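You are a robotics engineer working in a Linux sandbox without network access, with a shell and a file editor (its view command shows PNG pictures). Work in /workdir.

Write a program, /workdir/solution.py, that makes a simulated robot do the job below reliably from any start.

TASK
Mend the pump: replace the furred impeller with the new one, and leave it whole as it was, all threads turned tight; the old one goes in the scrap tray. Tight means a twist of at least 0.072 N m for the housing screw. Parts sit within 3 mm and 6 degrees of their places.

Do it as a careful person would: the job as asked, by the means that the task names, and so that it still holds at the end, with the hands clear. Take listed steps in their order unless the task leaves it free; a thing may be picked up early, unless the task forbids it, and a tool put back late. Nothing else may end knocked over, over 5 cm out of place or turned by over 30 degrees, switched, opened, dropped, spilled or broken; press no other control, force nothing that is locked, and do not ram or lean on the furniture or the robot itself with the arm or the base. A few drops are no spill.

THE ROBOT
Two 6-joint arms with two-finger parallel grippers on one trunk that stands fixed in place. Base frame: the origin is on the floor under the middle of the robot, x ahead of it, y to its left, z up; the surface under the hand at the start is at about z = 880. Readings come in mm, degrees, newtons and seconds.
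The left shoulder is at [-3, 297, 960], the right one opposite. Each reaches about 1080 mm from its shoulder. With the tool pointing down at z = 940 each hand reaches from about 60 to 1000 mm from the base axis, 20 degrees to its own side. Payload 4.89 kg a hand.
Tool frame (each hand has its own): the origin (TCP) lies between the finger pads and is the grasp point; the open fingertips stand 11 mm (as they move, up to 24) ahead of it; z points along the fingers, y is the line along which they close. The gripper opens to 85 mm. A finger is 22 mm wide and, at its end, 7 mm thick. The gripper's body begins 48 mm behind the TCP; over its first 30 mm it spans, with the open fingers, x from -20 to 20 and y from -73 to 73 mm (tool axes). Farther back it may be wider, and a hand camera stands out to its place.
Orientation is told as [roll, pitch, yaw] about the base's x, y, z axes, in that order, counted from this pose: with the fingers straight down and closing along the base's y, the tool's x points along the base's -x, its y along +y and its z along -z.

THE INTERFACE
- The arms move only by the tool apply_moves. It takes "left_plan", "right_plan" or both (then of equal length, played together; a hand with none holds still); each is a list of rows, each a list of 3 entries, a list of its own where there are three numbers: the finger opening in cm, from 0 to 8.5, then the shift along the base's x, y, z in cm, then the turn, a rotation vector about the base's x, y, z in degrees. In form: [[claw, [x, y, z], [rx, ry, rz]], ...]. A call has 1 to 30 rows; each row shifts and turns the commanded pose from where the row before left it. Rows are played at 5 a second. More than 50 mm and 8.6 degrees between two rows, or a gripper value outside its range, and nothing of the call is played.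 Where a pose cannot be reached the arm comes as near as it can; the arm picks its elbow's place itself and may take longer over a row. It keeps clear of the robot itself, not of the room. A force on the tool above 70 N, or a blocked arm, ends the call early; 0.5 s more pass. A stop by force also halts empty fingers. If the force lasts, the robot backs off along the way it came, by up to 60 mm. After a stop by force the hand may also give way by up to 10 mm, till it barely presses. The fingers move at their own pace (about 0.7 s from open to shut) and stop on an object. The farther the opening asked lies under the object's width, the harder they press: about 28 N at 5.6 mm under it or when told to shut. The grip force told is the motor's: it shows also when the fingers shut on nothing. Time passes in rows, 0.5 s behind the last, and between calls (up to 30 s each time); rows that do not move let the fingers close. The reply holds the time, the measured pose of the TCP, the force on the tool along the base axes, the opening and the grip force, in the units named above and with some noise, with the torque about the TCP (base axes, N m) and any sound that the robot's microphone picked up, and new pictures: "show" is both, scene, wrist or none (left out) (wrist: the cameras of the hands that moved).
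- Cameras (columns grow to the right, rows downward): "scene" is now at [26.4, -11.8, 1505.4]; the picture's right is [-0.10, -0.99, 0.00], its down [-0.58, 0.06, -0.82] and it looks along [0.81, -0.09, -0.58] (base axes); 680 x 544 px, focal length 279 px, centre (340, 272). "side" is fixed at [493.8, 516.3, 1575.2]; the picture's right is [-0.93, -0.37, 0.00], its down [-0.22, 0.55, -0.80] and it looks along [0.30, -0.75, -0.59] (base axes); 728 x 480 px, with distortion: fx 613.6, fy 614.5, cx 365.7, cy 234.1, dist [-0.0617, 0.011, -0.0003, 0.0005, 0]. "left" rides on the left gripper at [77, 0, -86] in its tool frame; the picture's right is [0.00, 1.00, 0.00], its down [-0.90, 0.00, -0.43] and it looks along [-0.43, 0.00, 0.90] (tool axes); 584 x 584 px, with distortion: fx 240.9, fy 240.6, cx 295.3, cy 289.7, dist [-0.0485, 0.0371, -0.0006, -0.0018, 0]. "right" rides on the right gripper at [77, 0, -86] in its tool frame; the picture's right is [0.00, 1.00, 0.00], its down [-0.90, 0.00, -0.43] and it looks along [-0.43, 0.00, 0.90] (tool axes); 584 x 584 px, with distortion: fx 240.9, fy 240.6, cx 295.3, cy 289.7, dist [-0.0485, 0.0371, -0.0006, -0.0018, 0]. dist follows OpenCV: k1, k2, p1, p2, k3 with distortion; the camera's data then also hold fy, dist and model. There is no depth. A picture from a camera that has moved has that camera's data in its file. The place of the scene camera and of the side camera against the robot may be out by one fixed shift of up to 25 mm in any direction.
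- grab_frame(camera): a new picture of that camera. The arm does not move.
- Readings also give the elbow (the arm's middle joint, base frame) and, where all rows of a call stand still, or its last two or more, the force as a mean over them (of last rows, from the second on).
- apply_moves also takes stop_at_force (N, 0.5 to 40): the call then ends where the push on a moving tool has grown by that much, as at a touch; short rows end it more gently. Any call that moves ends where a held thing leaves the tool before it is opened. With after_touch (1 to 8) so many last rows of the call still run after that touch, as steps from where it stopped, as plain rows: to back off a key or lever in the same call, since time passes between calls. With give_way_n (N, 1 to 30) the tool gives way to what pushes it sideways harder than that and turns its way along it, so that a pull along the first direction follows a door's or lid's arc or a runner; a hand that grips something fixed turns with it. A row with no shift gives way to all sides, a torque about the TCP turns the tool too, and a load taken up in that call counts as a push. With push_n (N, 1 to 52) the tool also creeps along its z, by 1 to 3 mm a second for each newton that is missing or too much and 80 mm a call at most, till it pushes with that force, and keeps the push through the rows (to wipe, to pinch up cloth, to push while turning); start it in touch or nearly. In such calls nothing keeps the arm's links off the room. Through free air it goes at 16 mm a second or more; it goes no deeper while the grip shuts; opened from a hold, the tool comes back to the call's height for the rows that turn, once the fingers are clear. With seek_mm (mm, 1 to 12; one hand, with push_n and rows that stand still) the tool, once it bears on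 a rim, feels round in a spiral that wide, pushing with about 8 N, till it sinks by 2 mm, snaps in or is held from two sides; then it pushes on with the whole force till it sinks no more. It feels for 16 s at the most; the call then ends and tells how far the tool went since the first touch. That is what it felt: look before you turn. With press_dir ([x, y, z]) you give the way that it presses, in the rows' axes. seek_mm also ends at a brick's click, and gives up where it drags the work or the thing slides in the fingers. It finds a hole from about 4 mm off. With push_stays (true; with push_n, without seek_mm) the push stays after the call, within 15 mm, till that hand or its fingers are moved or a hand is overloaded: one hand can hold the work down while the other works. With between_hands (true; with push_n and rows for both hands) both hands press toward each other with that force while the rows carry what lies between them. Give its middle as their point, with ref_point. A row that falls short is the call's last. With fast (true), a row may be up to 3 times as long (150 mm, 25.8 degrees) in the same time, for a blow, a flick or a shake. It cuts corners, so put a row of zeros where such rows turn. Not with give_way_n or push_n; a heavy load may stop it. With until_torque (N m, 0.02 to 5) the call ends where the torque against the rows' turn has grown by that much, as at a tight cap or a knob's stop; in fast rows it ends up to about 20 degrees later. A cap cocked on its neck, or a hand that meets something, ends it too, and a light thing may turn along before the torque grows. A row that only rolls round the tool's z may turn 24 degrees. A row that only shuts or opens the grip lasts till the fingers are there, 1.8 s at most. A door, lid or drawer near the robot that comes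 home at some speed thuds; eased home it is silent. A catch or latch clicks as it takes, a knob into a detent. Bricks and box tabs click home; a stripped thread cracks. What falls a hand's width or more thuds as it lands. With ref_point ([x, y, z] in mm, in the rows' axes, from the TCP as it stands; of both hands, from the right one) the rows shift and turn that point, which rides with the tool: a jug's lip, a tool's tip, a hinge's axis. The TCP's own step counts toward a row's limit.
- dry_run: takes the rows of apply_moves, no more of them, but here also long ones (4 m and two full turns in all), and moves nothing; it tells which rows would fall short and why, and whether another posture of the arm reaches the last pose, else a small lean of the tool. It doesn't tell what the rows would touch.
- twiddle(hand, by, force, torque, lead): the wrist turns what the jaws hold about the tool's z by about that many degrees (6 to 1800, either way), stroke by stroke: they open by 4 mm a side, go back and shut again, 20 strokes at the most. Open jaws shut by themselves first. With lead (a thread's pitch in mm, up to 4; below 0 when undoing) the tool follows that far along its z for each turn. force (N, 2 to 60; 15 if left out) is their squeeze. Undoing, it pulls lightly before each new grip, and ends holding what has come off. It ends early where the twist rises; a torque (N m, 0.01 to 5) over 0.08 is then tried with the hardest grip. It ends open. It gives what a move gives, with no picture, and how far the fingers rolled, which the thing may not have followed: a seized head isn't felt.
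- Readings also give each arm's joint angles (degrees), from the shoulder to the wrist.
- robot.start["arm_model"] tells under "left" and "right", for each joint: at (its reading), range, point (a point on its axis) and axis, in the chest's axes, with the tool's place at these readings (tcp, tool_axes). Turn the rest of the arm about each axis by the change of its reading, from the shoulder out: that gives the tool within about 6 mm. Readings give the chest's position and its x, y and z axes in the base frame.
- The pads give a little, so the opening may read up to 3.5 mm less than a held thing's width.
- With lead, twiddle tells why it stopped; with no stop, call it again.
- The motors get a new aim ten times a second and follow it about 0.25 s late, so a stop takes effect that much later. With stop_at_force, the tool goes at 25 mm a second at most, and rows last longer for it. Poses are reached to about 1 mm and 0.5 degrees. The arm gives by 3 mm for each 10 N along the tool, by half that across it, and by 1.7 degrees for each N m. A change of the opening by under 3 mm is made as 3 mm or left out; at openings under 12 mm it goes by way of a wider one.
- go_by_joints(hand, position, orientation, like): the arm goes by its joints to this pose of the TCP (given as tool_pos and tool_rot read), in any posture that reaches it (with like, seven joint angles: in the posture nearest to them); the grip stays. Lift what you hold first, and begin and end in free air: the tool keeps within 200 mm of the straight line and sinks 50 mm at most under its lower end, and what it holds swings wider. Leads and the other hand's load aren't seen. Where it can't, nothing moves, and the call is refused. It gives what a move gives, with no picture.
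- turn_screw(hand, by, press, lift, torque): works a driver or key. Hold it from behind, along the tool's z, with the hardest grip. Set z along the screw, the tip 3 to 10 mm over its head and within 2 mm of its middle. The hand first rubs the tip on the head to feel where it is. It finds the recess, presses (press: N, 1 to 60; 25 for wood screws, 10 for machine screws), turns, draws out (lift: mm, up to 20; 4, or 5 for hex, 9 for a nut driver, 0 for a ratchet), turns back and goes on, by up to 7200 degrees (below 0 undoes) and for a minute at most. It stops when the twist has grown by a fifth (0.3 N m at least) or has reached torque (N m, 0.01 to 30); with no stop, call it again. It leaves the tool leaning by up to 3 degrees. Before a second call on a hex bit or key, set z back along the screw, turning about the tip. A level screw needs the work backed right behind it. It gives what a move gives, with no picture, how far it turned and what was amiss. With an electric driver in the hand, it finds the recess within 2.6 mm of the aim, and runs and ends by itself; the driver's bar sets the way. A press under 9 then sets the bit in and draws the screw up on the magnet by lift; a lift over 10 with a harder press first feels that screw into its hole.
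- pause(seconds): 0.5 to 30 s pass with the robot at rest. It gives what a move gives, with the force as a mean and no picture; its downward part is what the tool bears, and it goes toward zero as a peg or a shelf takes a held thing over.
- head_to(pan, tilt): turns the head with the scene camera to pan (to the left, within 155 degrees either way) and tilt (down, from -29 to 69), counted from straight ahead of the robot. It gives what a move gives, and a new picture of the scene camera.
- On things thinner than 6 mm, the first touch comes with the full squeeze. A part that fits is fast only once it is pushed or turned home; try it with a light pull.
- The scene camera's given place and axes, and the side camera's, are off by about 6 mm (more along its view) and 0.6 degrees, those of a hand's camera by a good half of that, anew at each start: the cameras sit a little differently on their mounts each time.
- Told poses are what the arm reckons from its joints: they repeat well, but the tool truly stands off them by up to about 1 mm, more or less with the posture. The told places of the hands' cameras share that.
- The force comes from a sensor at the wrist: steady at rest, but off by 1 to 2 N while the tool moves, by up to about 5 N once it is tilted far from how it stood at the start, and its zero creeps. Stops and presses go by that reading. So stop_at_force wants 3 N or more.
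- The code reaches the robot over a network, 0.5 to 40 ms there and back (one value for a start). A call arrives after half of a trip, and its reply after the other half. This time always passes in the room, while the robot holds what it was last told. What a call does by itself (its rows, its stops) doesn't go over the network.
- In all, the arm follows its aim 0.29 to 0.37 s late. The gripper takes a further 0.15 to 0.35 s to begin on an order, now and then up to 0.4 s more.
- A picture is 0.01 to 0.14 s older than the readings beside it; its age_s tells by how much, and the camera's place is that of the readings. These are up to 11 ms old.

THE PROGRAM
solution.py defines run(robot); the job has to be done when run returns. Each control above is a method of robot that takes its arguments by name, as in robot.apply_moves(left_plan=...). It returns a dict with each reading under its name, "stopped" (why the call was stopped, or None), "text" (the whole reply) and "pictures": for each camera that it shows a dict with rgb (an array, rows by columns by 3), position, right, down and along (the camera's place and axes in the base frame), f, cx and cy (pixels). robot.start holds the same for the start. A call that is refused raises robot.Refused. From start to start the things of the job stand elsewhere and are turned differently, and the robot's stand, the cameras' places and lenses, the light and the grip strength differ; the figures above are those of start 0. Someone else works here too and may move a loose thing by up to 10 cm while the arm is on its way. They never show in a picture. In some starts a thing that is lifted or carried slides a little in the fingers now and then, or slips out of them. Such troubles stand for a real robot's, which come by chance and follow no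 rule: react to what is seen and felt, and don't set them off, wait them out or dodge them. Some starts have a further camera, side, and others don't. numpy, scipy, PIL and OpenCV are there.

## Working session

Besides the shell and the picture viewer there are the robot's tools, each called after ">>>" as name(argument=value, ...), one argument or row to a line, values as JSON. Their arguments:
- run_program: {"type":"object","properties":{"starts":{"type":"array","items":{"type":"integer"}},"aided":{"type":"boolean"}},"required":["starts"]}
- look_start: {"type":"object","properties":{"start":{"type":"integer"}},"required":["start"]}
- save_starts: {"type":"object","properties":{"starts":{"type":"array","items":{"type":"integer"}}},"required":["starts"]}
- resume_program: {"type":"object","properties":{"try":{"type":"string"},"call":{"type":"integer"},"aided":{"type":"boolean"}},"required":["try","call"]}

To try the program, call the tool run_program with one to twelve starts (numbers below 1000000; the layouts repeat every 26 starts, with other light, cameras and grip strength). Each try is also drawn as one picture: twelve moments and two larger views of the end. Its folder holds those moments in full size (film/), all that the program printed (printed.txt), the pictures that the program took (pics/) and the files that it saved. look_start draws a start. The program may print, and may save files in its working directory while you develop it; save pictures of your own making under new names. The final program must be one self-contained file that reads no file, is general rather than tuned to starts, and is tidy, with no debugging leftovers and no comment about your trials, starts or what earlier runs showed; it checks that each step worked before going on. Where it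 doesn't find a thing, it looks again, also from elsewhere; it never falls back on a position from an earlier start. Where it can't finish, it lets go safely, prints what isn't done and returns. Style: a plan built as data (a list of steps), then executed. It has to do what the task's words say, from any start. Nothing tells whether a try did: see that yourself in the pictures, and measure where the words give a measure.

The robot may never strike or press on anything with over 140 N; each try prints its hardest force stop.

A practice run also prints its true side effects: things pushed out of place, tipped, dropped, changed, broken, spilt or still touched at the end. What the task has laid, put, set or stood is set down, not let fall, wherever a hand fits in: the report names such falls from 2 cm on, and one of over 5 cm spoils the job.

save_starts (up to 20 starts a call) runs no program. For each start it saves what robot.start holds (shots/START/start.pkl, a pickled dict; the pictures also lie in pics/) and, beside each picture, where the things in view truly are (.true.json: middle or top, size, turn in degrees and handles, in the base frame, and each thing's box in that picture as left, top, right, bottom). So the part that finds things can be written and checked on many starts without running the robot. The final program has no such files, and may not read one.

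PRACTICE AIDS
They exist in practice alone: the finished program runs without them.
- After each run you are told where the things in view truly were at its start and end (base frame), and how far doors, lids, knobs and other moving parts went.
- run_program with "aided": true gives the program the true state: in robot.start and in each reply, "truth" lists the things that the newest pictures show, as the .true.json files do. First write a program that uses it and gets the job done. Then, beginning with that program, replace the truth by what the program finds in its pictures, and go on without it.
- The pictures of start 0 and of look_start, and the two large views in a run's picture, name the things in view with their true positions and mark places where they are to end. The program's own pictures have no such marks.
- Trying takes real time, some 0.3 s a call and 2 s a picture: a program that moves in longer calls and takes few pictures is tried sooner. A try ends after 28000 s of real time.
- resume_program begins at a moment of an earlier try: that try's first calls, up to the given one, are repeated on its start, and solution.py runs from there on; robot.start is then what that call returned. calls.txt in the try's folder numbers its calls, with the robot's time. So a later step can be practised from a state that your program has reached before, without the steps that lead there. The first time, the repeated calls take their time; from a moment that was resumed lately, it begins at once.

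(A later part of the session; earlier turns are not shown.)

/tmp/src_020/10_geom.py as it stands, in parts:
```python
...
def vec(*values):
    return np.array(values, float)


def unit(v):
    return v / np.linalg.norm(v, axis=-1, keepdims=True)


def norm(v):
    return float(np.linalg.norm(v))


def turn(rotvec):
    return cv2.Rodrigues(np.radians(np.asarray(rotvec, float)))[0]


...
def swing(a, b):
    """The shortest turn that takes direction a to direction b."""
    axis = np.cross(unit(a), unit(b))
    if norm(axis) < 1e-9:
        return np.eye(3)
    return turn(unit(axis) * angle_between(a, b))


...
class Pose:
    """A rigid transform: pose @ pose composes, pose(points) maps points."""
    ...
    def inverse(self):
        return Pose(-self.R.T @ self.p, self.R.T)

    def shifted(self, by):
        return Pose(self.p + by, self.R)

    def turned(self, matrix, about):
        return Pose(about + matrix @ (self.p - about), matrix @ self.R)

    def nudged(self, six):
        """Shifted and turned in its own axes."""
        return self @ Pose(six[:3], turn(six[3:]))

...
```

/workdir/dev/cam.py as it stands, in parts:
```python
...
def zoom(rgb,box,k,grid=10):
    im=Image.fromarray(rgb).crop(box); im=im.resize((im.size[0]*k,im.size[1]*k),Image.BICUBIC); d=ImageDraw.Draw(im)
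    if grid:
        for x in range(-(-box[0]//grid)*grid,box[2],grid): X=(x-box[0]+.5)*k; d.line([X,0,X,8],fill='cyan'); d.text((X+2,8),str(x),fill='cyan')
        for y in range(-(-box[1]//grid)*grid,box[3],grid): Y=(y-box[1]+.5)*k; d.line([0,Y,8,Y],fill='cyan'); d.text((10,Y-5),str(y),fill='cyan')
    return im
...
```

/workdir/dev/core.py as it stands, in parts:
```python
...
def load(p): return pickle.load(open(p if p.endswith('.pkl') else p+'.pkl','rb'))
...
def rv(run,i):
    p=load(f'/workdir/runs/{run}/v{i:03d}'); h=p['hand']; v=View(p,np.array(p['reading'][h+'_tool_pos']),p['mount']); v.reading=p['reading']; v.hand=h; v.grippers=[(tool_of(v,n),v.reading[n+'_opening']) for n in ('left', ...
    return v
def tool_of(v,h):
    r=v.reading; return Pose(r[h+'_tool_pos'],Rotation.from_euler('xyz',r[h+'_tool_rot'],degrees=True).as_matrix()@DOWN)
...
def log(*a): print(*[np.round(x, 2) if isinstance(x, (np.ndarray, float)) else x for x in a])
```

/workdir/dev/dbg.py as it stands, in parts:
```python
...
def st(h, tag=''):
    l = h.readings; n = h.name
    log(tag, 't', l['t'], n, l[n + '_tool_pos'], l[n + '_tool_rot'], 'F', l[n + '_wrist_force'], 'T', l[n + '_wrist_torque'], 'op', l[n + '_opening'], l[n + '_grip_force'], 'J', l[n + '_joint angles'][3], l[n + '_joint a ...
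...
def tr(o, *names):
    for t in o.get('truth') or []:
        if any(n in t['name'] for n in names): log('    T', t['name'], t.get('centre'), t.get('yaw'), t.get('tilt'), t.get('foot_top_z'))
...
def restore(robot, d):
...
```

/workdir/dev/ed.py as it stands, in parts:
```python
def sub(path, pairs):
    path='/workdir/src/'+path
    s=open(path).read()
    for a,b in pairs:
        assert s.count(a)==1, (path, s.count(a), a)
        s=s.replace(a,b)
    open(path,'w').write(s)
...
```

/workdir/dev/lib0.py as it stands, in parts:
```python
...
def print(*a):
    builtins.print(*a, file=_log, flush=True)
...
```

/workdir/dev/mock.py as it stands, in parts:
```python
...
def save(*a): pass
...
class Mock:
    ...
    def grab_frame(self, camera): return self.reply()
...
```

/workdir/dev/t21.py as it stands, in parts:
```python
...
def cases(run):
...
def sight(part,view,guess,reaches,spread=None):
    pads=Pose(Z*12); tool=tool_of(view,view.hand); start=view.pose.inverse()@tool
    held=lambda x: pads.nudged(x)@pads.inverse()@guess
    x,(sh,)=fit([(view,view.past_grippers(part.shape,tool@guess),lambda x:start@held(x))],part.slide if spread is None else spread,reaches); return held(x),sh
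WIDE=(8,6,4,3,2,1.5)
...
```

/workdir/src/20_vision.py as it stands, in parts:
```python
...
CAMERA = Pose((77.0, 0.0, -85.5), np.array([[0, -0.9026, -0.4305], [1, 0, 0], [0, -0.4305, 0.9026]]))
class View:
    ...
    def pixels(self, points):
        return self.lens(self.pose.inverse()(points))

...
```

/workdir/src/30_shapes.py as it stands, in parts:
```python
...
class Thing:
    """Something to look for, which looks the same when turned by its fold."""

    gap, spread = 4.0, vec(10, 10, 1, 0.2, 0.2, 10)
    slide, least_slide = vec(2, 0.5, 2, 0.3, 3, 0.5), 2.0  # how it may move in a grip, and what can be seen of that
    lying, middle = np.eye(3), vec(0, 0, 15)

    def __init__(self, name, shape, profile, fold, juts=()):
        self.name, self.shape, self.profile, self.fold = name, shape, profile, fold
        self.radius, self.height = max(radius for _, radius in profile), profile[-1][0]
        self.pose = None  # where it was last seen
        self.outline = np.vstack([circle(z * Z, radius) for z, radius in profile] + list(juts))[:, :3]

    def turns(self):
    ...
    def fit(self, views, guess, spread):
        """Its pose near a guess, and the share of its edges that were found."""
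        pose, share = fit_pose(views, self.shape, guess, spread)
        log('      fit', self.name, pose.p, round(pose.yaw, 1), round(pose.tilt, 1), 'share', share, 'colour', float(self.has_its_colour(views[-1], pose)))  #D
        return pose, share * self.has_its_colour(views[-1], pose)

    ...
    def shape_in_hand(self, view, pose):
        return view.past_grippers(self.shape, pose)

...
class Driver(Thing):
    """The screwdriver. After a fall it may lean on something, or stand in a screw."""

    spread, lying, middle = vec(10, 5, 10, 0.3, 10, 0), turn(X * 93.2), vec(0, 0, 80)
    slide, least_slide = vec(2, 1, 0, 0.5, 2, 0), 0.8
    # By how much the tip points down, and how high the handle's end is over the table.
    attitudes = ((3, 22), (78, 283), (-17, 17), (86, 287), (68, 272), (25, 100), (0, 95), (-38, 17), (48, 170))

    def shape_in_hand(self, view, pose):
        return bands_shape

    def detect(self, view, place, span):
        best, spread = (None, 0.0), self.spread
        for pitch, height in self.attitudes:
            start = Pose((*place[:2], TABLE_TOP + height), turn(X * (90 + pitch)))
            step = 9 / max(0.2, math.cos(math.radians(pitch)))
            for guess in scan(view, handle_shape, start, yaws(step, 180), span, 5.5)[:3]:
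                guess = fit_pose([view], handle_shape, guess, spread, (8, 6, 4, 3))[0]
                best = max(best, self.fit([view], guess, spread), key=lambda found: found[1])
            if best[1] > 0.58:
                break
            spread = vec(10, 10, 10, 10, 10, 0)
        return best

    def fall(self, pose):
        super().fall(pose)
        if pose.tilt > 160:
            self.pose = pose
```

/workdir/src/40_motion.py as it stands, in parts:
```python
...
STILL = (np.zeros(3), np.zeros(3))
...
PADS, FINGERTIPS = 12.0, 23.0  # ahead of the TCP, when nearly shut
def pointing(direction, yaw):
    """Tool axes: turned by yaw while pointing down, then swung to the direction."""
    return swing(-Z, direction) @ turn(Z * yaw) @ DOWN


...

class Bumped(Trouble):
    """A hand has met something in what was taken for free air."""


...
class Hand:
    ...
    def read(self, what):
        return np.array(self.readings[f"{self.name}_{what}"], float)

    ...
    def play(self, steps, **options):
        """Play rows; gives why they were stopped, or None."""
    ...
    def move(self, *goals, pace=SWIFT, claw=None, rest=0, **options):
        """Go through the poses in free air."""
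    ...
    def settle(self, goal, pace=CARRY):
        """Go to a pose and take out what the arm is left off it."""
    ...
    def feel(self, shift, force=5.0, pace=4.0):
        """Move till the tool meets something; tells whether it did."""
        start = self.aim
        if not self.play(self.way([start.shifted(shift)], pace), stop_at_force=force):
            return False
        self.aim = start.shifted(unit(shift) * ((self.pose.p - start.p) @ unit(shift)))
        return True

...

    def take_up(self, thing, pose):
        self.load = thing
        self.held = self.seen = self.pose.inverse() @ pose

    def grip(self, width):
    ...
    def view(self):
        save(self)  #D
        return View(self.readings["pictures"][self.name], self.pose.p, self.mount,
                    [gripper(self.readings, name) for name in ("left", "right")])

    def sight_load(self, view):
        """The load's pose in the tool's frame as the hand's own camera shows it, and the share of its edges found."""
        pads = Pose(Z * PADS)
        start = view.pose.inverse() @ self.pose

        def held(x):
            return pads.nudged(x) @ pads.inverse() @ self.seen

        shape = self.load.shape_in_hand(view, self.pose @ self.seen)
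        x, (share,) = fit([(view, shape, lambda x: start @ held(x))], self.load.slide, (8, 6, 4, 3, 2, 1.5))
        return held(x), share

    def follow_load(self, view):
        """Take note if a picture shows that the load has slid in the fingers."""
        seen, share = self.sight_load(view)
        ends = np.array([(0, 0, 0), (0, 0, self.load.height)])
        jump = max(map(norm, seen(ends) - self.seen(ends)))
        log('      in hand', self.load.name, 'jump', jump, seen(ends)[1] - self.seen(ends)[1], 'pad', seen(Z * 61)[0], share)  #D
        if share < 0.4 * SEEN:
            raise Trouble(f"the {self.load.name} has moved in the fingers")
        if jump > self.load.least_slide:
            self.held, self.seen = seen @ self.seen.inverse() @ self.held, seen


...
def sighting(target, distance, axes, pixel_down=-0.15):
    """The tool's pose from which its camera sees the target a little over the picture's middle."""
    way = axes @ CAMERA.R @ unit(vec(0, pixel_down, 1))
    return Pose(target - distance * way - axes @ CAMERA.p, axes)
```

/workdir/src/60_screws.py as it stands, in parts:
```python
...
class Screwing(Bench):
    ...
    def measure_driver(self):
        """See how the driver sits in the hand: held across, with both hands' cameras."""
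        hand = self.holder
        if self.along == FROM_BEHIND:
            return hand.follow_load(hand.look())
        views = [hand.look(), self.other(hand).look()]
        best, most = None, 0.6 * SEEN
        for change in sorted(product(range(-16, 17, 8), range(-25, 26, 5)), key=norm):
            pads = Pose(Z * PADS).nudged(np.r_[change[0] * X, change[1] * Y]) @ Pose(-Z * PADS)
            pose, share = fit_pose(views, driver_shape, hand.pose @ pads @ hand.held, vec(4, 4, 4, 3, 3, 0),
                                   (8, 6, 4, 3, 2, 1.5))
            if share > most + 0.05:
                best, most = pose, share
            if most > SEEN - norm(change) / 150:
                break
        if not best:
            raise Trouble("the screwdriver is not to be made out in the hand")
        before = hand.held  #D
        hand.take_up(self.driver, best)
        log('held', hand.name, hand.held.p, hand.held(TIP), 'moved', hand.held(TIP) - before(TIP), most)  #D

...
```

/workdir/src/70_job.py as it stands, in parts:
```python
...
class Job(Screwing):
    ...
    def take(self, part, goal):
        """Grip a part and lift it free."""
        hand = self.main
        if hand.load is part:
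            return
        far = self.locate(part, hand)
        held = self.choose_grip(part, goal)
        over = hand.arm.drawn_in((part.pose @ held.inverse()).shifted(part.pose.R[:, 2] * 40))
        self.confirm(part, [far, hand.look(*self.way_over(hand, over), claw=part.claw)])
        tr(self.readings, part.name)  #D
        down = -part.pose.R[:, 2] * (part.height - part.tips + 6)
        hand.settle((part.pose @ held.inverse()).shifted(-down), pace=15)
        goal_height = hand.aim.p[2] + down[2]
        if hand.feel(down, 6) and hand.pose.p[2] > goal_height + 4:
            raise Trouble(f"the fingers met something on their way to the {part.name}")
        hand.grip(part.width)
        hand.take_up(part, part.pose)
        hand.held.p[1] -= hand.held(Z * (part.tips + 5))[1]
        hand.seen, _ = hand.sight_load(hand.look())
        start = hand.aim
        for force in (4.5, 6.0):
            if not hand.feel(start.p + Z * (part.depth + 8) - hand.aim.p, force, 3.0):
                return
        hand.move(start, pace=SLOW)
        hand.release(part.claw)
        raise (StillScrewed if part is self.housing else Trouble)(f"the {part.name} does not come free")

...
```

```bash
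cd /workdir && cat > dev/t22.py <<'EOF'
import sys
sys.path.insert(0,'/workdir/dev')
from t21 import *
for run in sys.argv[1:]:
    for part,pose,a,b in cases(run):
        va,vb=rv(run,a),rv(run,b); held=tool_of(va,va.hand).inverse()@pose
        s0,h0=sight(part,va,held,WIDE)
        out=[]
        for dz in (0,3,6,9,12):
            w,hw=sight(part,vb,s0.shifted(Z*dz),(5,4,3,2,1.5))
            e=Z*part.tips
            out.append(f'{(w.p-s0.p)[0]:5.1f},{(w(e)-s0(e))[0]:4.1f},{(w.p-s0.p)[2]:4.1f} {hw:.2f}')
        print(run[4:].ljust(8),part.name[:6].ljust(6),f'{(s0.p-held.p)[2]:4.1f} {h0:.2f} |',' |'.join(out))
EOF
cd dev && python3 t22.py 020_start0 020_start2 020_start4 020_start16 020_start21 020_start3 020_start7 021_start16 021_start4
```

```text
start0   housin -0.1 0.92 |  -1.0,-0.2, 0.3 0.72 | -1.0,-0.3, 0.6 0.70 | -1.0,-0.4, 0.7 0.70 |  1.5,-0.7, 8.0 0.20 |  2.0,-0.5,10.5 0.19
start0   strain -0.4 0.86 |   0.8, 0.9,-1.0 0.58 |  0.6, 0.6,-0.4 0.64 | -1.0,-1.6, 5.9 0.44 | -1.8,-1.9, 8.0 0.39 | -2.7,-1.8,10.7 0.36
start0   furred  0.3 0.53 |   0.9, 0.8, 0.5 0.50 | -0.0,-0.0, 2.8 0.44 | -0.9,-0.9, 5.0 0.37 | -2.2,-1.9, 7.9 0.26 | -3.5,-3.1,10.7 0.25
start0   strain -0.4 0.64 |   0.1, 0.3,-0.2 0.74 | -0.1, 0.0, 0.6 0.69 | -0.1,-0.9, 3.2 0.56 | -0.8,-2.0, 6.3 0.44 | -0.2, 0.1,11.5 0.24
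start0   housin  0.1 0.85 |   0.3, 0.1,-0.2 0.82 |  0.3,-0.0, 0.2 0.77 |  0.4,-0.2, 0.6 0.71 |  0.2,-1.4, 5.3 0.43 | -1.4, 0.4,11.9 0.28
start2   housin  0.2 0.91 |  -1.0,-0.2, 0.0 0.74 | -0.9,-0.2, 0.1 0.73 | -0.9,-0.3, 0.2 0.72 |  1.0,-0.4, 7.7 0.23 |  1.6,-0.9,10.3 0.18
start2   strain -1.0 0.85 |   0.8, 0.8,-1.1 0.68 |  0.0,-0.1, 1.2 0.46 | -1.7,-1.4, 6.2 0.40 | -2.4,-2.1, 7.9 0.39 | -3.3,-2.3,11.2 0.33
start2   furred -0.0 0.44 |  -0.2,-0.2, 0.3 0.42 |  0.1, 0.1, 2.9 0.49 | -0.5,-0.6, 4.9 0.39 | -1.8,-1.7, 8.0 0.40 | -3.2,-2.9,10.6 0.24
start2   strain -0.8 0.64 |  -0.3,-0.0, 0.5 0.70 | -0.5,-0.1, 1.1 0.71 | -0.6,-1.2, 3.3 0.57 | -1.4,-0.8, 8.4 0.35 | -0.6,-0.3,11.8 0.20
start2   housin  0.0 0.78 |   0.7, 0.3,-0.1 0.78 |  0.7, 0.1, 0.2 0.73 |  0.7,-0.1, 0.7 0.70 |  0.6,-0.6, 7.4 0.35 |  0.4,-0.5,10.6 0.31
start4   housin -0.0 0.90 |  -1.4,-0.3, 0.1 0.78 | -1.4,-0.4, 0.4 0.74 | -1.4,-0.5, 0.6 0.75 |  2.1,-0.4, 6.7 0.22 |  2.4,-0.9, 8.8 0.14
start4   strain -1.1 0.80 |   1.2, 1.0,-1.8 0.69 |  0.2,-0.2, 1.1 0.55 | -1.6,-1.4, 6.0 0.44 | -2.4,-2.1, 8.3 0.38 | -3.2,-2.1,11.4 0.33
start4   furred -0.8 0.64 |  -0.1,-0.2, 0.5 0.26 |  0.3, 0.4, 3.4 0.27 | -0.3,-0.3, 5.6 0.26 | -1.3,-1.2, 8.5 0.20 | -2.1,-1.8,11.3 0.17
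start4   new im -0.4 0.58 |   0.2, 0.1,-0.0 0.64 | -0.1,-0.5, 1.1 0.64 | -1.8,-1.7, 4.8 0.37 | -3.5,-3.0, 8.1 0.31 | -2.7,-2.4,10.7 0.17
start4   strain -0.4 0.59 |   0.7, 1.1, 3.3 0.73 |  0.5, 0.6, 4.7 0.76 |  0.3, 0.2, 5.9 0.71 | -0.2,-0.1, 6.9 0.66 | -0.3,-0.8, 8.6 0.56
start4   strain -1.0 0.77 |   0.8, 0.2, 0.3 0.72 |  0.5,-0.2, 1.1 0.69 |  0.0,-1.0, 3.2 0.54 |  0.5,-1.4, 4.7 0.52 | -1.8,-1.3,11.1 0.13
start4   housin  0.3 0.83 |   0.5, 0.2,-0.1 0.79 |  0.4, 0.1, 0.0 0.78 |  1.1, 0.2, 4.5 0.40 |  1.3,-0.9, 6.7 0.37 |  1.3,-1.5, 8.5 0.37
start16  housin  0.1 0.79 |  -1.0, 0.0,-0.6 0.66 | -1.0,-0.5, 0.6 0.61 | -1.1,-0.2, 4.7 0.40 |  1.9,-0.3, 6.9 0.28 |  2.3,-1.2, 9.4 0.25
start16  strain -1.2 0.87 |  -0.2, 0.3, 0.9 0.67 | -0.3,-0.1, 1.8 0.56 | -0.9,-0.9, 4.2 0.47 | -1.6,-2.0, 7.4 0.46 | -3.1,-2.6,10.7 0.25
start16  furred  0.2 0.50 |   0.3, 0.2, 0.4 0.51 |  0.1,-0.2, 1.3 0.51 | -0.8,-0.7, 5.4 0.26 | -1.9,-1.7, 8.3 0.18 |  0.2, 0.2,12.1 0.07
start16  strain -1.5 0.84 |   0.1,-0.0, 0.3 0.77 | -0.1,-0.1, 0.5 0.75 | -0.5,-0.3, 1.0 0.74 | -0.2,-1.6, 5.8 0.44 |  0.0, 0.1,11.9 0.22
start16  housin -0.4 0.77 |   0.9, 0.1, 0.3 0.71 |  1.0,-0.0, 0.6 0.68 |  1.1, 0.4, 4.7 0.36 |  1.1,-0.6, 6.8 0.32 |  1.3,-1.8, 9.1 0.37
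start21  housin  0.7 0.84 |  -0.8,-0.0,-0.3 0.76 | -0.8,-0.1,-0.2 0.77 | -1.1,-0.5, 4.4 0.33 |  1.4,-0.4, 7.0 0.26 |  1.9, 0.2,11.1 0.19
start21  strain -1.3 0.77 |   0.7, 0.8,-0.6 0.70 |  0.0,-0.0, 0.6 0.66 |  0.3,-0.3, 4.7 0.45 | -0.3,-1.5, 6.9 0.40 | -3.0,-2.3,10.7 0.37
start21  furred  0.5 0.29 |   1.0, 1.1, 0.9 0.39 |  0.5, 0.5, 2.9 0.36 | -0.2,-0.3, 5.0 0.32 | -1.7,-1.5, 8.3 0.22 | -3.1,-2.6,11.2 0.17
start21  new im  0.5 0.61 |   1.3, 1.0,-0.2 0.56 |  0.2, 0.1, 2.4 0.47 | -0.8,-0.9, 5.0 0.38 | -2.4,-2.0, 8.5 0.30 |  0.5, 0.6,12.5 0.13
start21  strain -0.7 0.77 |  -0.0, 0.1, 0.3 0.67 | -0.3,-0.1, 1.0 0.67 | -0.5,-0.8, 3.8 0.45 | -1.2,-1.0, 6.9 0.37 | -2.7,-1.7,11.3 0.14
start21  housin  0.5 0.86 |   0.4, 0.2,-0.1 0.90 |  0.4, 0.1,-0.1 0.89 |  0.7, 0.3, 4.1 0.46 |  0.9,-1.1, 6.9 0.42 |  1.0,-1.6, 8.4 0.41
start3   housin -0.0 0.85 |  -0.6,-0.3, 0.5 0.80 | -0.6,-0.4, 0.6 0.79 | -0.9, 0.9, 2.6 0.45 |  1.2,-0.5, 6.9 0.30 |  1.9,-0.9,10.1 0.22
start3   strain -1.0 0.89 |   0.0, 0.6,-0.2 0.67 | -0.6,-0.2, 1.5 0.57 | -1.0,-1.2, 4.6 0.58 | -1.2,-1.7, 6.3 0.47 | -2.3,-2.7, 9.3 0.35
start3   furred  0.2 0.61 |   0.1, 0.1, 0.2 0.49 | -0.0,-0.0, 2.8 0.47 | -1.0,-0.9, 5.1 0.41 | -2.7,-2.2, 8.4 0.35 |  0.6, 0.5,12.3 0.09
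start3   new im -0.3 0.77 |   1.2, 0.9,-0.2 0.71 |  0.5, 0.3, 2.3 0.52 | -1.1,-1.0, 5.8 0.45 | -1.9,-1.8, 7.7 0.41 | -0.8,-0.7,11.8 0.12
start3   strain -1.1 0.84 |   0.5, 0.3,-0.2 0.87 |  0.2,-0.1, 0.8 0.78 |  0.2,-0.7, 2.8 0.66 | -0.2,-1.5, 5.1 0.49 |  0.0, 0.1,11.9 0.19
start3   housin  0.3 0.86 |   0.6, 0.2,-0.2 0.84 |  0.6, 0.1,-0.0 0.84 |  0.6, 0.5, 4.4 0.47 |  0.6,-0.5, 6.5 0.42 |  0.5, 0.4,11.0 0.31
start7   housin -0.4 0.82 |  -0.8,-0.4, 0.7 0.65 | -0.7,-0.6, 1.3 0.60 | -1.4, 0.3, 3.7 0.43 |  1.3,-0.6, 7.9 0.28 |  1.6,-0.6,10.3 0.24
start7   strain -0.8 0.86 |  -0.1, 0.3, 1.0 0.57 | -0.4,-0.0, 1.9 0.58 | -1.4,-1.1, 5.1 0.54 | -1.9,-2.0, 7.5 0.48 | -2.7,-2.6, 9.8 0.33
start7   furred -0.3 0.47 |  -0.3,-0.3, 0.9 0.39 | -0.3,-0.1, 2.7 0.40 | -1.3,-1.1, 5.2 0.32 | -2.4,-2.2, 7.9 0.23 | -2.1,-2.0,10.6 0.11
start7   new im -0.2 0.67 |   1.9, 1.4,-0.8 0.75 |  1.1, 0.4, 0.9 0.62 | -0.3,-0.5, 4.9 0.37 | -1.9,-1.6, 8.8 0.29 | -3.0,-2.7,10.5 0.34
start7   new im -0.7 0.90 |   0.9, 0.6,-0.2 0.61 |  0.7, 0.1, 0.8 0.60 | -1.1,-1.0, 5.3 0.41 | -2.3,-2.0, 8.0 0.37 |  0.4, 0.3,12.1 0.11
start7   strain -1.0 0.81 |   0.5, 0.2,-0.2 0.78 | -0.1,-0.2, 0.7 0.83 | -0.3,-1.0, 2.6 0.64 | -0.8,-2.0, 5.5 0.46 | -2.3,-3.0, 8.5 0.31
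start7   housin -0.1 0.78 |   1.0, 0.2, 0.2 0.71 |  1.0, 0.0, 0.6 0.64 |  0.6, 0.3, 5.0 0.38 |  0.6,-0.7, 7.3 0.34 |  0.6,-1.3, 8.7 0.35
start16  housin -0.1 0.77 |  -1.0,-0.3, 0.3 0.70 | -1.0,-0.5, 0.9 0.68 | -1.2, 0.2, 3.8 0.40 |  2.2,-0.4, 7.6 0.30 |  2.3,-0.8, 8.7 0.28
start16  strain -0.9 0.89 |   0.1, 0.2, 0.9 0.60 | -0.2,-0.2, 2.0 0.53 | -0.8,-1.2, 4.7 0.52 | -1.1,-1.8, 6.5 0.53 | -2.8,-2.6,10.6 0.25
start16  furred -0.2 0.58 |  -0.3,-0.2, 0.9 0.51 | -0.2,-0.0, 2.9 0.47 | -1.1,-1.0, 5.4 0.42 | -2.1,-1.9, 7.8 0.37 |  0.6, 0.6,12.5 0.09
start16  strain -1.1 0.81 |   0.5, 0.2, 0.1 0.74 |  0.1, 0.1, 0.3 0.75 | -0.4,-0.2, 0.8 0.71 | -0.4,-1.9, 5.8 0.44 | -0.9,-0.4,11.6 0.22
start16  housin -0.2 0.79 |   1.0, 0.3,-0.2 0.81 |  1.0, 0.1, 0.4 0.74 |  1.0, 0.6, 4.2 0.37 |  1.1,-0.5, 6.6 0.37 |  1.3,-1.5, 8.6 0.37
start4   housin  0.4 0.89 |  -1.3,-0.3,-0.0 0.75 | -1.3,-0.4, 0.2 0.74 | -1.3,-0.4, 0.3 0.74 |  2.4,-0.5, 7.2 0.19 |  1.3, 0.4,11.8 0.12
start4   strain -1.0 0.77 |   0.9, 1.0,-1.2 0.78 |  0.3, 0.2, 0.5 0.59 | -1.5,-1.7, 6.0 0.44 | -2.4,-2.2, 8.0 0.37 | -3.1,-2.4,10.2 0.33
start4   furred  0.0 0.61 |   0.2, 0.1,-0.0 0.42 |  0.5, 0.5, 3.3 0.42 |  0.1,-0.1, 5.1 0.35 | -0.9,-1.1, 7.7 0.30 | -2.7,-2.4,10.9 0.20
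start4   new im -0.2 0.62 |   0.3, 0.1,-0.2 0.68 | -0.3,-0.6, 1.3 0.68 | -1.7,-1.6, 4.5 0.39 | -3.3,-2.9, 7.7 0.34 | -2.8,-2.5,10.7 0.16
start4   strain -1.5 0.67 |   1.1, 1.6, 3.7 0.57 |  0.7, 0.5, 6.0 0.78 |  0.2, 0.3, 6.6 0.83 | -0.1,-0.3, 8.5 0.75 | -0.4,-0.6, 9.4 0.72
start4   housin  0.1 0.82 |   0.7, 0.1,-0.0 0.83 |  0.6, 0.1, 0.1 0.84 |  0.8, 0.1, 4.8 0.38 |  0.9,-1.0, 7.3 0.39 |  1.0,-1.5, 8.8 0.39
```

```bash
cd /workdir && python3 - <<'EOF'
import sys; sys.path.insert(0,'dev')
from ed import *
sub('src/40_motion.py',[
('''    def take_up(self, thing, pose):
        self.load = thing
        self.held = self.seen = self.pose.inverse() @ pose
''','''    def take_up(self, thing, pose):
        self.load = thing
        self.held = self.seen = between_pads(self.pose.inverse() @ pose)
'''),
('''    def sight_load(self, view):
        """The load's pose in the tool's frame as the hand's own camera shows it, and the share of its edges found."""
        pads = Pose(Z * PADS)
        start = view.pose.inverse() @ self.pose

        def held(x):
            return pads.nudged(x) @ pads.inverse() @ self.seen

        shape = self.load.shape_in_hand(view, self.pose @ self.seen)
        x, (share,) = fit([(view, shape, lambda x: start @ held(x))], self.load.slide, (8, 6, 4, 3, 2, 1.5))
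        return held(x), share
''','''    def sight_load(self, view, outward=0.0):
        """The load's pose in the tool's frame as the hand's own camera shows it, and the share of its edges found.
        The search begins that far outward of where it was last seen."""
        pads, guess = Pose(Z * PADS), self.seen.shifted(Z * outward)
        start = view.pose.inverse() @ self.pose

        def held(x):
            return pads.nudged(x) @ pads.inverse() @ guess

        shape = self.load.shape_in_hand(view, self.pose @ guess)
        x, (share,) = fit([(view, shape, lambda x: start @ held(x))], self.load.slide, self.load.reaches)
        return held(x), share - 0.01 * outward
'''),
('''        seen, share = self.sight_load(view)
''','''        seen, share = max((self.sight_load(view, outward) for outward in self.load.outward), key=lambda found: found[1])
'''),
('''            self.held, self.seen = seen @ self.seen.inverse() @ self.held, seen
''','''            self.held, self.seen = between_pads(seen @ self.seen.inverse() @ self.held), seen
'''),
('''class Bumped(Trouble):''','''def between_pads(held):
    """A held thing's pose in the tool's frame, with its axis brought midway between the pads."""
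    axis, flat = held.R[:, 2], vec(1, 0, 1)
    return Pose(held.p * flat, swing(axis, axis * flat) @ held.R)


class Bumped(Trouble):'''),
])
sub('src/30_shapes.py',[
('''    slide, least_slide = vec(2, 0.5, 2, 0.3, 3, 0.5), 2.0  # how it may move in a grip, and what can be seen of that
''','''    slide, least_slide = vec(2, 0.5, 2, 0.3, 3, 0.5), 2.5  # how it may move in a grip, and what can be seen of that
    outward, reaches = (0, 3, 6, 9), (5, 4, 3, 2, 1.5)  # where to look for it in a grip: mm, and pixels round that
'''),
('''    slide, least_slide = vec(2, 1, 0, 0.5, 2, 0), 0.8
''','''    slide, least_slide = vec(2, 1, 0, 0.5, 2, 0), 0.8
    outward, reaches = (0,), (8, 6, 4, 3, 2, 1.5)
'''),
])
sub('src/60_screws.py',[
('''        before = hand.held  #D
        hand.take_up(self.driver, best)
''','''        before = hand.held  #D
        hand.held = hand.seen = hand.pose.inverse() @ best
'''),
])
sub('src/70_job.py',[
('''        hand.held.p[1] -= hand.held(Z * (part.tips + 5))[1]
''',''),
])
EOF
cat > dev/e_seat.py <<'EOF'
import sys
state=open('/workdir/runs/021_start16/step11.txt').read()
print('STATE = '+state)
print('''
def peek(robot, job, tag):
    o = robot.grab_frame(camera='right'); job.readings.update(o); save(job.right)
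    st(job.left, tag); tr(o, 'housing')
def run(robot):
    job = restore(robot, STATE); h = job.left; h.aim = h.pose; h.claw = 0.0
    r = job.right; r.aim = r.pose
    tr(robot.grab_frame(camera='scene'), 'housing'); st(h, 'start')
    goal = sighting(job.pump(vec(0, -48, 8)), 150, pointing(unit(vec(0, 1, -0.6)), 90))
    r.move(goal.shifted(vec(0, -60, 80)), goal, pace=25, rest=2)
    peek(robot, job, 'before')
'''+sys.stdin.read())
EOF
python3 - <<'EOF'
import sys; sys.path.insert(0,'/workdir/dev')
from core import *
class R: pass
r=R(); r.start=load('/workdir/shots/16/start'); job=Job(r)
P=vec(795,30,955)
for yaw in (90,-90,0,45):
  goal = sighting(P+vec(0, -48, 8), 150, pointing(unit(vec(0, 1, -0.6)), yaw))
  print(yaw,goal.p,goal(CAMERA.p),job.right.arm.reaches(goal), goal(vec(0,50,23)),goal(vec(0,-50,23)))
EOF
```

```text
90 [ 795.          -50.6166541  1021.31462572] [ 795.         -163.54847241  999.27705753] True [ 745.          -30.8943168  1009.48122335] [ 845.          -30.8943168  1009.48122335]
-90 [795.         -84.80309521 964.33722386] [ 795.         -118.50256719 1074.35356623] True [845.         -65.08075792 952.50382149] [745.         -65.08075792 952.50382149]
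0 [828.22324894 -67.70987466 992.82592479] [ 751.22324894 -141.0255198  1036.81531188] True [ 828.22324894  -22.26274959 1023.8671687 ] [828.22324894 -73.71232514 938.11787613]
45 [ 818.49238462  -55.62314249 1012.97047841] [ 764.04516246 -156.95165233 1010.27175768] True [ 783.13704556  -17.71063332 1031.45402916] [853.84772367 -54.09097707 970.8201229 ]Traceback (most recent call last):
  File "<stdin>", line 3, in <module>
  File "/workdir/dev/ed.py", line 3, in sub
    s=open(path).read()
      ~~~~^^^^^^
FileNotFoundError: [Errno 2] No such file or directory: '/workdir/src/src/40_motion.py'
```

```bash
cd /workdir && python3 - <<'EOF'
import sys; sys.path.insert(0,'dev')
from ed import *
sub('40_motion.py',[
('''    def take_up(self, thing, pose):
        self.load = thing
        self.held = self.seen = self.pose.inverse() @ pose
''','''    def take_up(self, thing, pose):
        self.load = thing
        self.held = self.seen = between_pads(self.pose.inverse() @ pose)
'''),
('''    def sight_load(self, view):
        """The load's pose in the tool's frame as the hand's own camera shows it, and the share of its edges found."""
        pads = Pose(Z * PADS)
        start = view.pose.inverse() @ self.pose

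        def held(x):
            return pads.nudged(x) @ pads.inverse() @ self.seen

        shape = self.load.shape_in_hand(view, self.pose @ self.seen)
        x, (share,) = fit([(view, shape, lambda x: start @ held(x))], self.load.slide, (8, 6, 4, 3, 2, 1.5))
        return held(x), share
''','''    def sight_load(self, view, outward=0.0):
        """The load's pose in the tool's frame as the hand's own camera shows it, and how well that fits.
        The search begins that far outward of where it was last seen."""
        pads, guess = Pose(Z * PADS), self.seen.shifted(Z * outward)
        start = view.pose.inverse() @ self.pose

        def held(x):
            return pads.nudged(x) @ pads.inverse() @ guess

        shape = self.load.shape_in_hand(view, self.pose @ guess)
        x, (share,) = fit([(view, shape, lambda x: start @ held(x))], self.load.slide, self.load.reaches)
        return held(x), share - 0.01 * outward
'''),
('''        seen, share = self.sight_load(view)
''','''        seen, share = max((self.sight_load(view, outward) for outward in self.load.outward), key=lambda found: found[1])
'''),
('''            self.held, self.seen = seen @ self.seen.inverse() @ self.held, seen
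''','''            self.held, self.seen = between_pads(seen @ self.seen.inverse() @ self.held), seen
'''),
('''class Bumped(Trouble):''','''def between_pads(held):
    """A held thing's pose in the tool's frame, with its axis brought midway between the pads."""
    axis, flat = held.R[:, 2], vec(1, 0, 1)
    return Pose(held.p * flat, swing(axis, axis * flat) @ held.R)


class Bumped(Trouble):'''),
])
sub('30_shapes.py',[
('''    slide, least_slide = vec(2, 0.5, 2, 0.3, 3, 0.5), 2.0  # how it may move in a grip, and what can be seen of that
''','''    slide, least_slide = vec(2, 0.5, 2, 0.3, 3, 0.5), 2.5  # how it may move in a grip, and what can be seen of that
    outward, reaches = (0, 3, 6, 9), (5, 4, 3, 2, 1.5)  # where to look for it in a grip: mm, and pixels round that
'''),
('''    slide, least_slide = vec(2, 1, 0, 0.5, 2, 0), 0.8
''','''    slide, least_slide = vec(2, 1, 0, 0.5, 2, 0), 0.8
    outward, reaches = (0,), (8, 6, 4, 3, 2, 1.5)
'''),
])
sub('60_screws.py',[
('''        before = hand.held  #D
        hand.take_up(self.driver, best)
''','''        before = hand.held  #D
        hand.held = hand.seen = hand.pose.inverse() @ best
'''),
])
sub('70_job.py',[
('''        hand.held.p[1] -= hand.held(Z * (part.tips + 5))[1]
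''',''),
])
EOF
sed -i 's/150, pointing(unit(vec(0, 1, -0.6)), 90))/155, pointing(unit(vec(0, 1, -0.7)), -90))/' dev/e_seat.py
python3 dev/e_seat.py <<'EOF' | dev/mk.sh
    for k in range(4):
        h.play([(-Z * 1.5, np.zeros(3))] + [STILL] * 3)
        peek(robot, job, 'press%d' % k)
EOF
tail -22 solution.py | cut -c1-200
```

```text
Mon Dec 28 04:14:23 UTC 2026
    for k, v in d.items():
        if k[0] != '_': setattr(job, k, dec(v))
    for k, v in d['_things'].items(): getattr(job, k).pose = dec(v)
    for n, attrs in d['_hands'].items():
        for k, v in attrs.items(): setattr(getattr(job, n), k, dec(v))
    return job
STATE = {'main': ('attr', 'left'), 'helper': ('attr', 'right'), 'board': ('pose', [794.514650809993, 30.452890844249985, 888.729143027599], [[0.9999992552892608, -0.0012204183396390743, 0.0], [0.00122

def peek(robot, job, tag):
    o = robot.grab_frame(camera='right'); job.readings.update(o); save(job.right)
    st(job.left, tag); tr(o, 'housing')
def run(robot):
    job = restore(robot, STATE); h = job.left; h.aim = h.pose; h.claw = 0.0
    r = job.right; r.aim = r.pose
    tr(robot.grab_frame(camera='scene'), 'housing'); st(h, 'start')
    goal = sighting(job.pump(vec(0, -48, 8)), 155, pointing(unit(vec(0, 1, -0.7)), -90))
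    r.move(goal.shifted(vec(0, -60, 80)), goal, pace=25, rest=2)
    peek(robot, job, 'before')
    for k in range(4):
        h.play([(-Z * 1.5, np.zeros(3))] + [STILL] * 3)
        peek(robot, job, 'press%d' % k)
```

>>> resume_program(
  try="021_start16",
  call=256,
  aided=true,
)

```text
start 16: the program ran to its end; ended at 589 s after 12 calls; force stops 0; side effects: drainpump housing is still touched; picture: runs/022_start16/film.png
truly, at the start (base frame, mm): new impeller middle [712.0, -97.0, 901.0], turned 9.0 degrees; pump housing middle [786.0, 30.0, 998.0], turned -90.0 degrees; housing screw middle [795.0, -18.0, 957.0], turned -90.0 degrees; drainpump scrap top [793.0, 168.0, 894.0], turned -96.0 degrees; cross screwdriver middle [855.0, -145.0, 905.0], turned -90.0 degrees; pump motor middle [795.0, 30.0, 934.0], turned -90.0 degrees
truly, at the end (base frame, mm): new impeller middle [796.0, 29.0, 969.0], turned 29.0 degrees; pump housing middle [786.0, 30.0, 999.0], turned -90.0 degrees; housing screw middle [799.0, -23.0, 964.0], turned 144.0 degrees; furred impeller middle [793.0, 167.0, 907.0], turned -67.0 degrees; drainpump scrap top [793.0, 168.0, 894.0], turned -96.0 degrees; cross screwdriver middle [851.0, -146.0, 905.0], turned -91.0 degrees; pump motor middle [795.0, 30.0, 934.0], turned -90.0 degrees; drain pump job board middle [805.0, 30.0, 893.0], turned -90.0 degrees; scrap tray middle [793.0, 168.0, 904.0], turned -96.0 degrees; washed stamp middle [950.0, -310.0, 915.0], turned -90.0 degrees; drain pump leaflet middle [1068.0, 147.0, 1013.0], turned -88.0 degrees; ticket printer power switch middle [1104.0, -250.0, 944.0], turned to -0.0 degrees (shut 0.0, open 24.0); ticket printer print key middle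 [1145.0, -248.0, 992.0], slid to -0.0 (shut 0.0, open 3.0); ticket printer middle [1200.0, -210.0, 935.0], turned -90.0 degrees
truly, parts that move: ticket printer power switch turns from 0 (shut) to 24 (open) degrees: -0 at the start, -0 to -0 on the way, -0 at the end; ticket printer print key slides from 0 (shut) to 3 (open) mm: -0 at the start, -0 to -0 on the way, -0 at the end; ticket printer lid turns from 0 (shut) to 95 (open) degrees: -0 at the start, -0 to -0 on the way, -0 at the end; tickets drawer slides from 0 (shut) to 390 (open) mm: 0 at the start, 0 to 0 on the way, 0 at the end
```

```bash
cd /workdir; cut -c1-250 runs/022_start16/log.txt; cd dev && python3 - <<'EOF'
from core import *
P=vec(795,30-48,962)
ims=[]
for i in (1,2,3,5):
    v=rv('022_start16',i); c=v.pixels(P[None])[0].astype(int)
    ims.append(np.array(zoom(v.rgb,(c[0]-50,c[1]-45,c[0]+50,c[1]+35),6,0)))
Image.fromarray(np.vstack([np.hstack(ims[:2]),np.hstack(ims[2:])])).save('/tmp/a.png')
EOF
```

```text
    T pump housing [787.0, 30.0, 1001.0] -90.0 1 [959.0, 1044.0]
    T housing screw [800.0, -22.0, 964.0] 149.0 1 [956.0, 972.0]
start t 578.2 left [794.2, 31.6, 1043.9] [-0.3, -4.8, -27.8] F [-0.9, 0.8, 0.0] T [0.13, -0.03, 0.06] op 31.7 21.6 J 40.0 -9.5 
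  pic 1 right
before t 583.1 left [794.2, 31.6, 1043.7] [-0.2, -4.8, -27.9] F [-0.3, 0.7, -0.5] T [0.07, 0.05, 0.05] op 31.7 21.9 J 40.0 -9.5 
    T pump housing [787.0, 30.0, 1001.0] -90.0 1 [959.0, 1044.0]
    T housing screw [802.0, -23.0, 964.0] 150.0 1 [956.0, 972.0]
  pic 2 right
press0 t 584.5 left [794.3, 31.8, 1042.4] [-0.2, -4.9, -27.9] F [-0.1, 0.4, -0.5] T [0.06, 0.05, 0.03] op 31.7 21.5 J 40.3 -9.6 
    T pump housing [787.0, 30.0, 1000.0] -90.0 1 [957.0, 1043.0]
    T housing screw [803.0, -23.0, 964.0] 149.0 4 [956.0, 973.0]
  pic 3 right
press1 t 585.9 left [794.3, 31.8, 1041.4] [-0.1, -4.8, -27.8] F [0.3, 2.1, -0.7] T [0.19, 0.08, 0.05] op 31.7 22.4 J 40.3 -9.4 
    T pump housing [787.0, 30.0, 999.0] -90.0 1 [956.0, 1042.0]
    T housing screw [802.0, -23.0, 964.0] 149.0 1 [956.0, 972.0]
  pic 4 right
press2 t 587.5 left [793.9, 31.7, 1040.4] [-0.3, -5.0, -27.8] F [0.5, 0.2, 1.3] T [-0.03, 0.07, 0.0] op 31.7 21.8 J 41.0 -9.4 
    T pump housing [786.0, 30.0, 999.0] -90.0 1 [956.0, 1041.0]
    T housing screw [801.0, -23.0, 964.0] 149.0 5 [956.0, 973.0]
  pic 5 right
press3 t 589.0 left [793.8, 32.0, 1038.7] [-0.3, -5.0, -27.7] F [0.3, 0.6, 1.8] T [0.06, -0.05, 0.08] op 31.7 21.5 J 41.4 -9.4 
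    T pump housing [786.0, 30.0, 999.0] -90.0 1 [956.0, 1041.0]
    T housing screw [799.0, -23.0, 964.0] 144.0 3 [956.0, 972.0]
```

View /tmp/a.png

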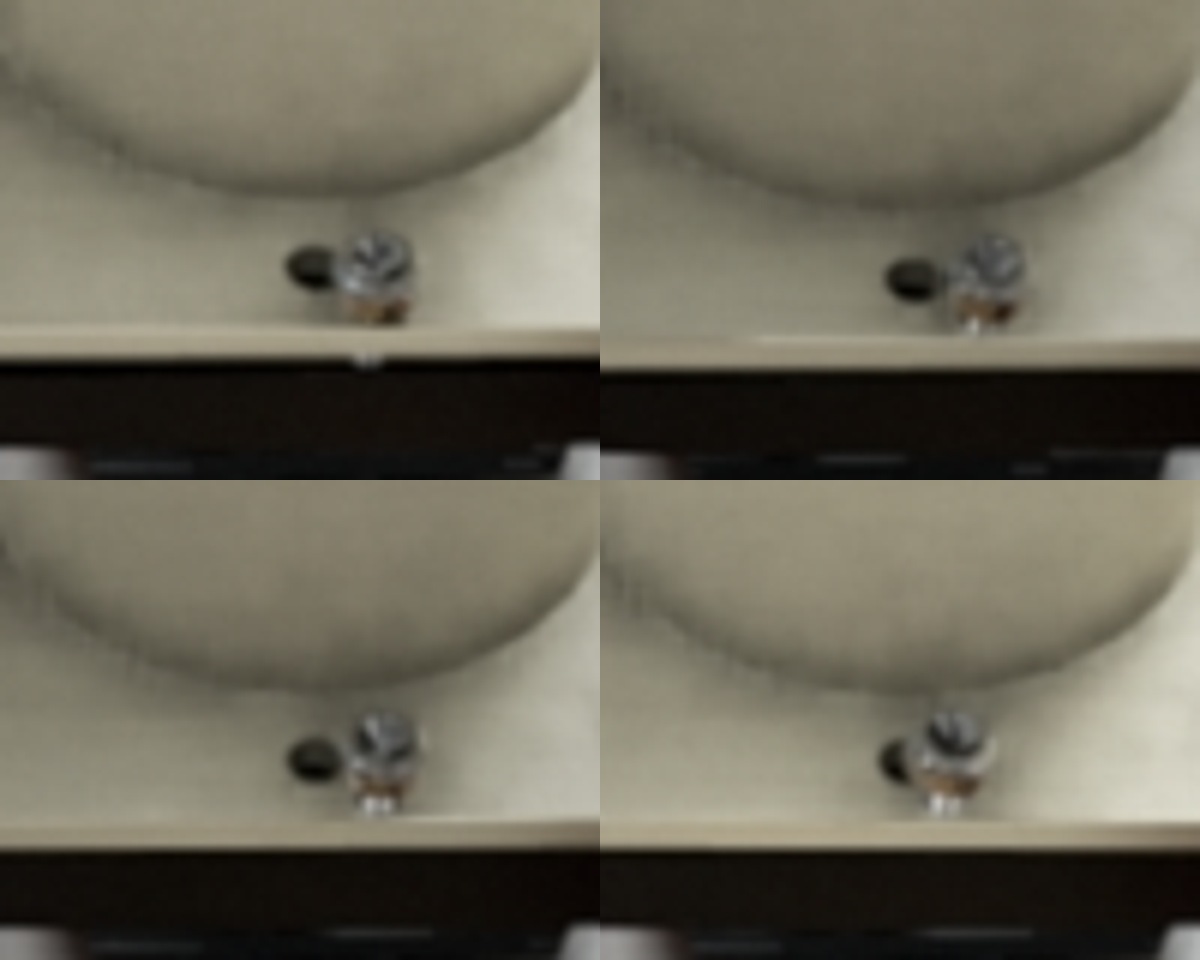

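```bash
cd /workdir && cat > dev/e_seat.py <<'EOF'
import sys
state=open('/workdir/runs/021_start16/step11.txt').read()
print('STATE = '+state)
print('''
def screws(o):
    return [(t['centre'], t['tilt']) for t in o.get('truth') or [] if t['name'] == 'housing screw']
def peek(robot, job, tag, keep=False):
    o = robot.grab_frame(camera='right'); job.readings.update(o)
    if keep: save(job.right)
    h = job.left; s = screws(o)
    log(tag, 'z', h.pose.p[2] - 1040.6, 'F', h.force, s)
    return s
def bad(s):
    return any(min(norm(vec(*c[:2]) - vec(795, y)) for y in (-18, 78)) > 3 for c, _ in s)
def run(robot):
    job = restore(robot, STATE); h = job.left; h.aim = h.pose; h.claw = 0.0
    r = job.right; r.aim = r.pose
    st(h, 'start')
    goal = sighting(job.pump(vec(0, -48, 8)), 165, pointing(unit(vec(0, 1, -0.45)), -90))
    r.move(goal.shifted(vec(0, -60, 80)), goal, pace=25, rest=2)
    seat = Pose((*h.pose.p[:2], 1040.6), h.pose.R)
    rng = np.random.default_rng(1)
    def over(dx, dy, dyaw, z):
        h.settle(seat.turned(turn(Z * dyaw), vec(795.5, 30, 0)).shifted(vec(dx, dy, z)), pace=8)
'''+sys.stdin.read())
EOF
python3 dev/e_seat.py <<'EOF' | dev/mk.sh
    for k in range(40):
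        d = rng.normal(0, 0.6, 3) * (k > 2)
        over(*d, 20)
        peek(robot, job, 'up  ')
        h.feel(-Z * 26, 4, 2.5)
        if bad(peek(robot, job, 'down %d %s' % (k, d.round(1)), True)): break
        h.move(h.aim.shifted(Z * 15), pace=5)
EOF
cd dev; python3 - <<'EOF'
from core import *
class R: pass
r=R(); r.start=load('/workdir/shots/16/start'); job=Job(r)
goal = sighting(vec(795,30,955)+vec(0, -48, 8), 165, pointing(unit(vec(0, 1, -0.45)), -90))
print(goal.p,goal(CAMERA.p),job.right.arm.reaches(goal), goal(vec(0,50,23)),goal(vec(-37,50,-100)), goal(vec(-37,50,-250)))
EOF
```

```text
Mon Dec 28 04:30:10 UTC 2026
[795.         -95.78581332 966.37197482] [ 795.         -142.15702185 1071.67611063] True [845.         -74.8116187  956.93358724] [ 845.         -202.16145689  973.66734686] [ 845.         -338.94968267 1035.22204846]
```

>>> resume_program(
  try="021_start16",
  call=255,
  aided=true,
)

```text
start 16: the program ran to its end; ended at 632 s after 57 calls; force stops 0; side effects: drainpump housing is still touched; picture: runs/023_start16/film.png
truly, at the start (base frame, mm): new impeller middle [712.0, -97.0, 901.0], turned 9.0 degrees; pump housing middle [786.0, 30.0, 998.0], turned -90.0 degrees; housing screw middle [795.0, -18.0, 957.0], turned -90.0 degrees; drainpump scrap top [793.0, 168.0, 894.0], turned -96.0 degrees; cross screwdriver middle [855.0, -145.0, 905.0], turned -90.0 degrees; pump motor middle [795.0, 30.0, 934.0], turned -90.0 degrees
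truly, at the end (base frame, mm): new impeller middle [795.0, 30.0, 969.0], turned 30.0 degrees; pump housing middle [785.0, 28.0, 1010.0], turned -92.0 degrees; housing screw middle [792.0, -21.0, 969.0], turned 110.0 degrees; furred impeller middle [793.0, 167.0, 907.0], turned -67.0 degrees; drainpump scrap top [793.0, 168.0, 894.0], turned -96.0 degrees; cross screwdriver middle [851.0, -146.0, 905.0], turned -91.0 degrees; pump motor middle [795.0, 30.0, 934.0], turned -90.0 degrees; drain pump job board middle [805.0, 30.0, 893.0], turned -90.0 degrees; scrap tray middle [793.0, 168.0, 904.0], turned -96.0 degrees; washed stamp middle [950.0, -310.0, 915.0], turned -90.0 degrees; drain pump leaflet middle [1068.0, 147.0, 1013.0], turned -88.0 degrees; ticket printer power switch middle [1104.0, -250.0, 944.0], turned to -0.0 degrees (shut 0.0, open 24.0); ticket printer print key middle [1145.0, -248.0, 992.0], slid to -0.0 (shut 0.0, open 3.0); ticket printer middle [1200.0, -210.0, 935.0], turned -90.0 degrees
truly, parts that move: ticket printer power switch turns from 0 (shut) to 24 (open) degrees: -0 at the start, -0 to -0 on the way, -0 at the end; ticket printer print key slides from 0 (shut) to 3 (open) mm: -0 at the start, -0 to -0 on the way, -0 at the end; ticket printer lid turns from 0 (shut) to 95 (open) degrees: -0 at the start, -0 to -0 on the way, -0 at the end; tickets drawer slides from 0 (shut) to 390 (open) mm: 0 at the start, 0 to 0 on the way, 0 at the end
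```

```bash
cd /workdir; grep -v -E "pic|STOP" runs/023_start16/log.txt | cut -c1-200; cd dev && python3 - <<'EOF'
from core import *
P=vec(795,30-48,962)
ims=[]
n=len(glob.glob('/workdir/runs/023_start16/v*.pkl'))
for i in range(1,n+1):
    v=rv('023_start16',i); c=v.pixels(P[None])[0].astype(int)
    ims.append(np.array(zoom(v.rgb,(c[0]-40,c[1]-45,c[0]+40,c[1]+25),4,0)))
while len(ims)%4: ims.append(ims[-1]*0)
Image.fromarray(np.vstack([np.hstack(ims[i:i+4]) for i in range(0,len(ims),4)])).save('/tmp/a.png')
EOF
```

```text
start t 572.5 left [793.9, 31.1, 1102.6] [-0.3, -4.9, -27.9] F [-0.1, -0.3, -0.3] T [0.08, 0.02, 0.03] op 31.7 21.2 J 27.6 -9.6 
up   z 19.8 F [-0.6 -0.5 -0.2] [([796.0, -19.0, 977.0], 0)]
down 0 [0. 0. 0.] z -0.2 F [ 0.  -0.2  0.7] [([795.0, -19.0, 962.0], 0)]
up   z 20.1 F [-0.5 -0.3 -0.7] [([795.0, -18.0, 977.0], 1)]
down 1 [-0.  0.  0.] z 0.0 F [-0.1 -0.1  1.1] [([795.0, -18.0, 962.0], 0)]
up   z 19.8 F [-0.2  0.8 -0.5] [([794.0, -19.0, 976.0], 1)]
down 2 [-0.  0.  0.] z 11.1 F [-0.1 -0.1  1. ] [([794.0, -19.0, 967.0], 1)]
up   z 19.8 F [-0.2 -0.5 -0.1] [([793.0, -19.0, 976.0], 1)]
down 3 [0.2 0.  0.3] z 11.4 F [-0.9  0.4  0.5] [([794.0, -19.0, 968.0], 0)]
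up   z 19.9 F [ 0.  -0.3 -0.3] [([794.0, -19.0, 977.0], 0)]
down 4 [-0.4 -0.1 -0.3] z 11.9 F [-0.2  0.2  0.1] [([794.0, -19.0, 969.0], 0)]
up   z 20.0 F [ 0.2  0.3 -0.1] [([795.0, -19.0, 976.0], 1)]
down 5 [ 0.4  0.  -0.2] z 11.3 F [-0.3  0.4  0.8] [([795.0, -19.0, 968.0], 1)]
up   z 19.6 F [-0.3 -0.2 -0.5] [([794.0, -19.0, 976.0], 1)]
down 6 [-0.5 -0.2  0. ] z 11.6 F [-0.6 -0.3  0.6] [([794.0, -19.0, 968.0], 1)]
up   z 20.0 F [-0.1  0.3 -0.3] [([795.0, -18.0, 976.0], 0)]
down 7 [-0.2  0.8  0.6] z 10.3 F [-0.8 -0.2 -0.7] [([795.0, -18.0, 967.0], 0)]
up   z 19.7 F [-1.1  0.3 -0.4] [([792.0, -21.0, 977.0], 0)]
down 8 [-1.6 -1.1 -0.1] z 12.1 F [-0.7  0.   0.8] [([792.0, -21.0, 969.0], 0)]
```

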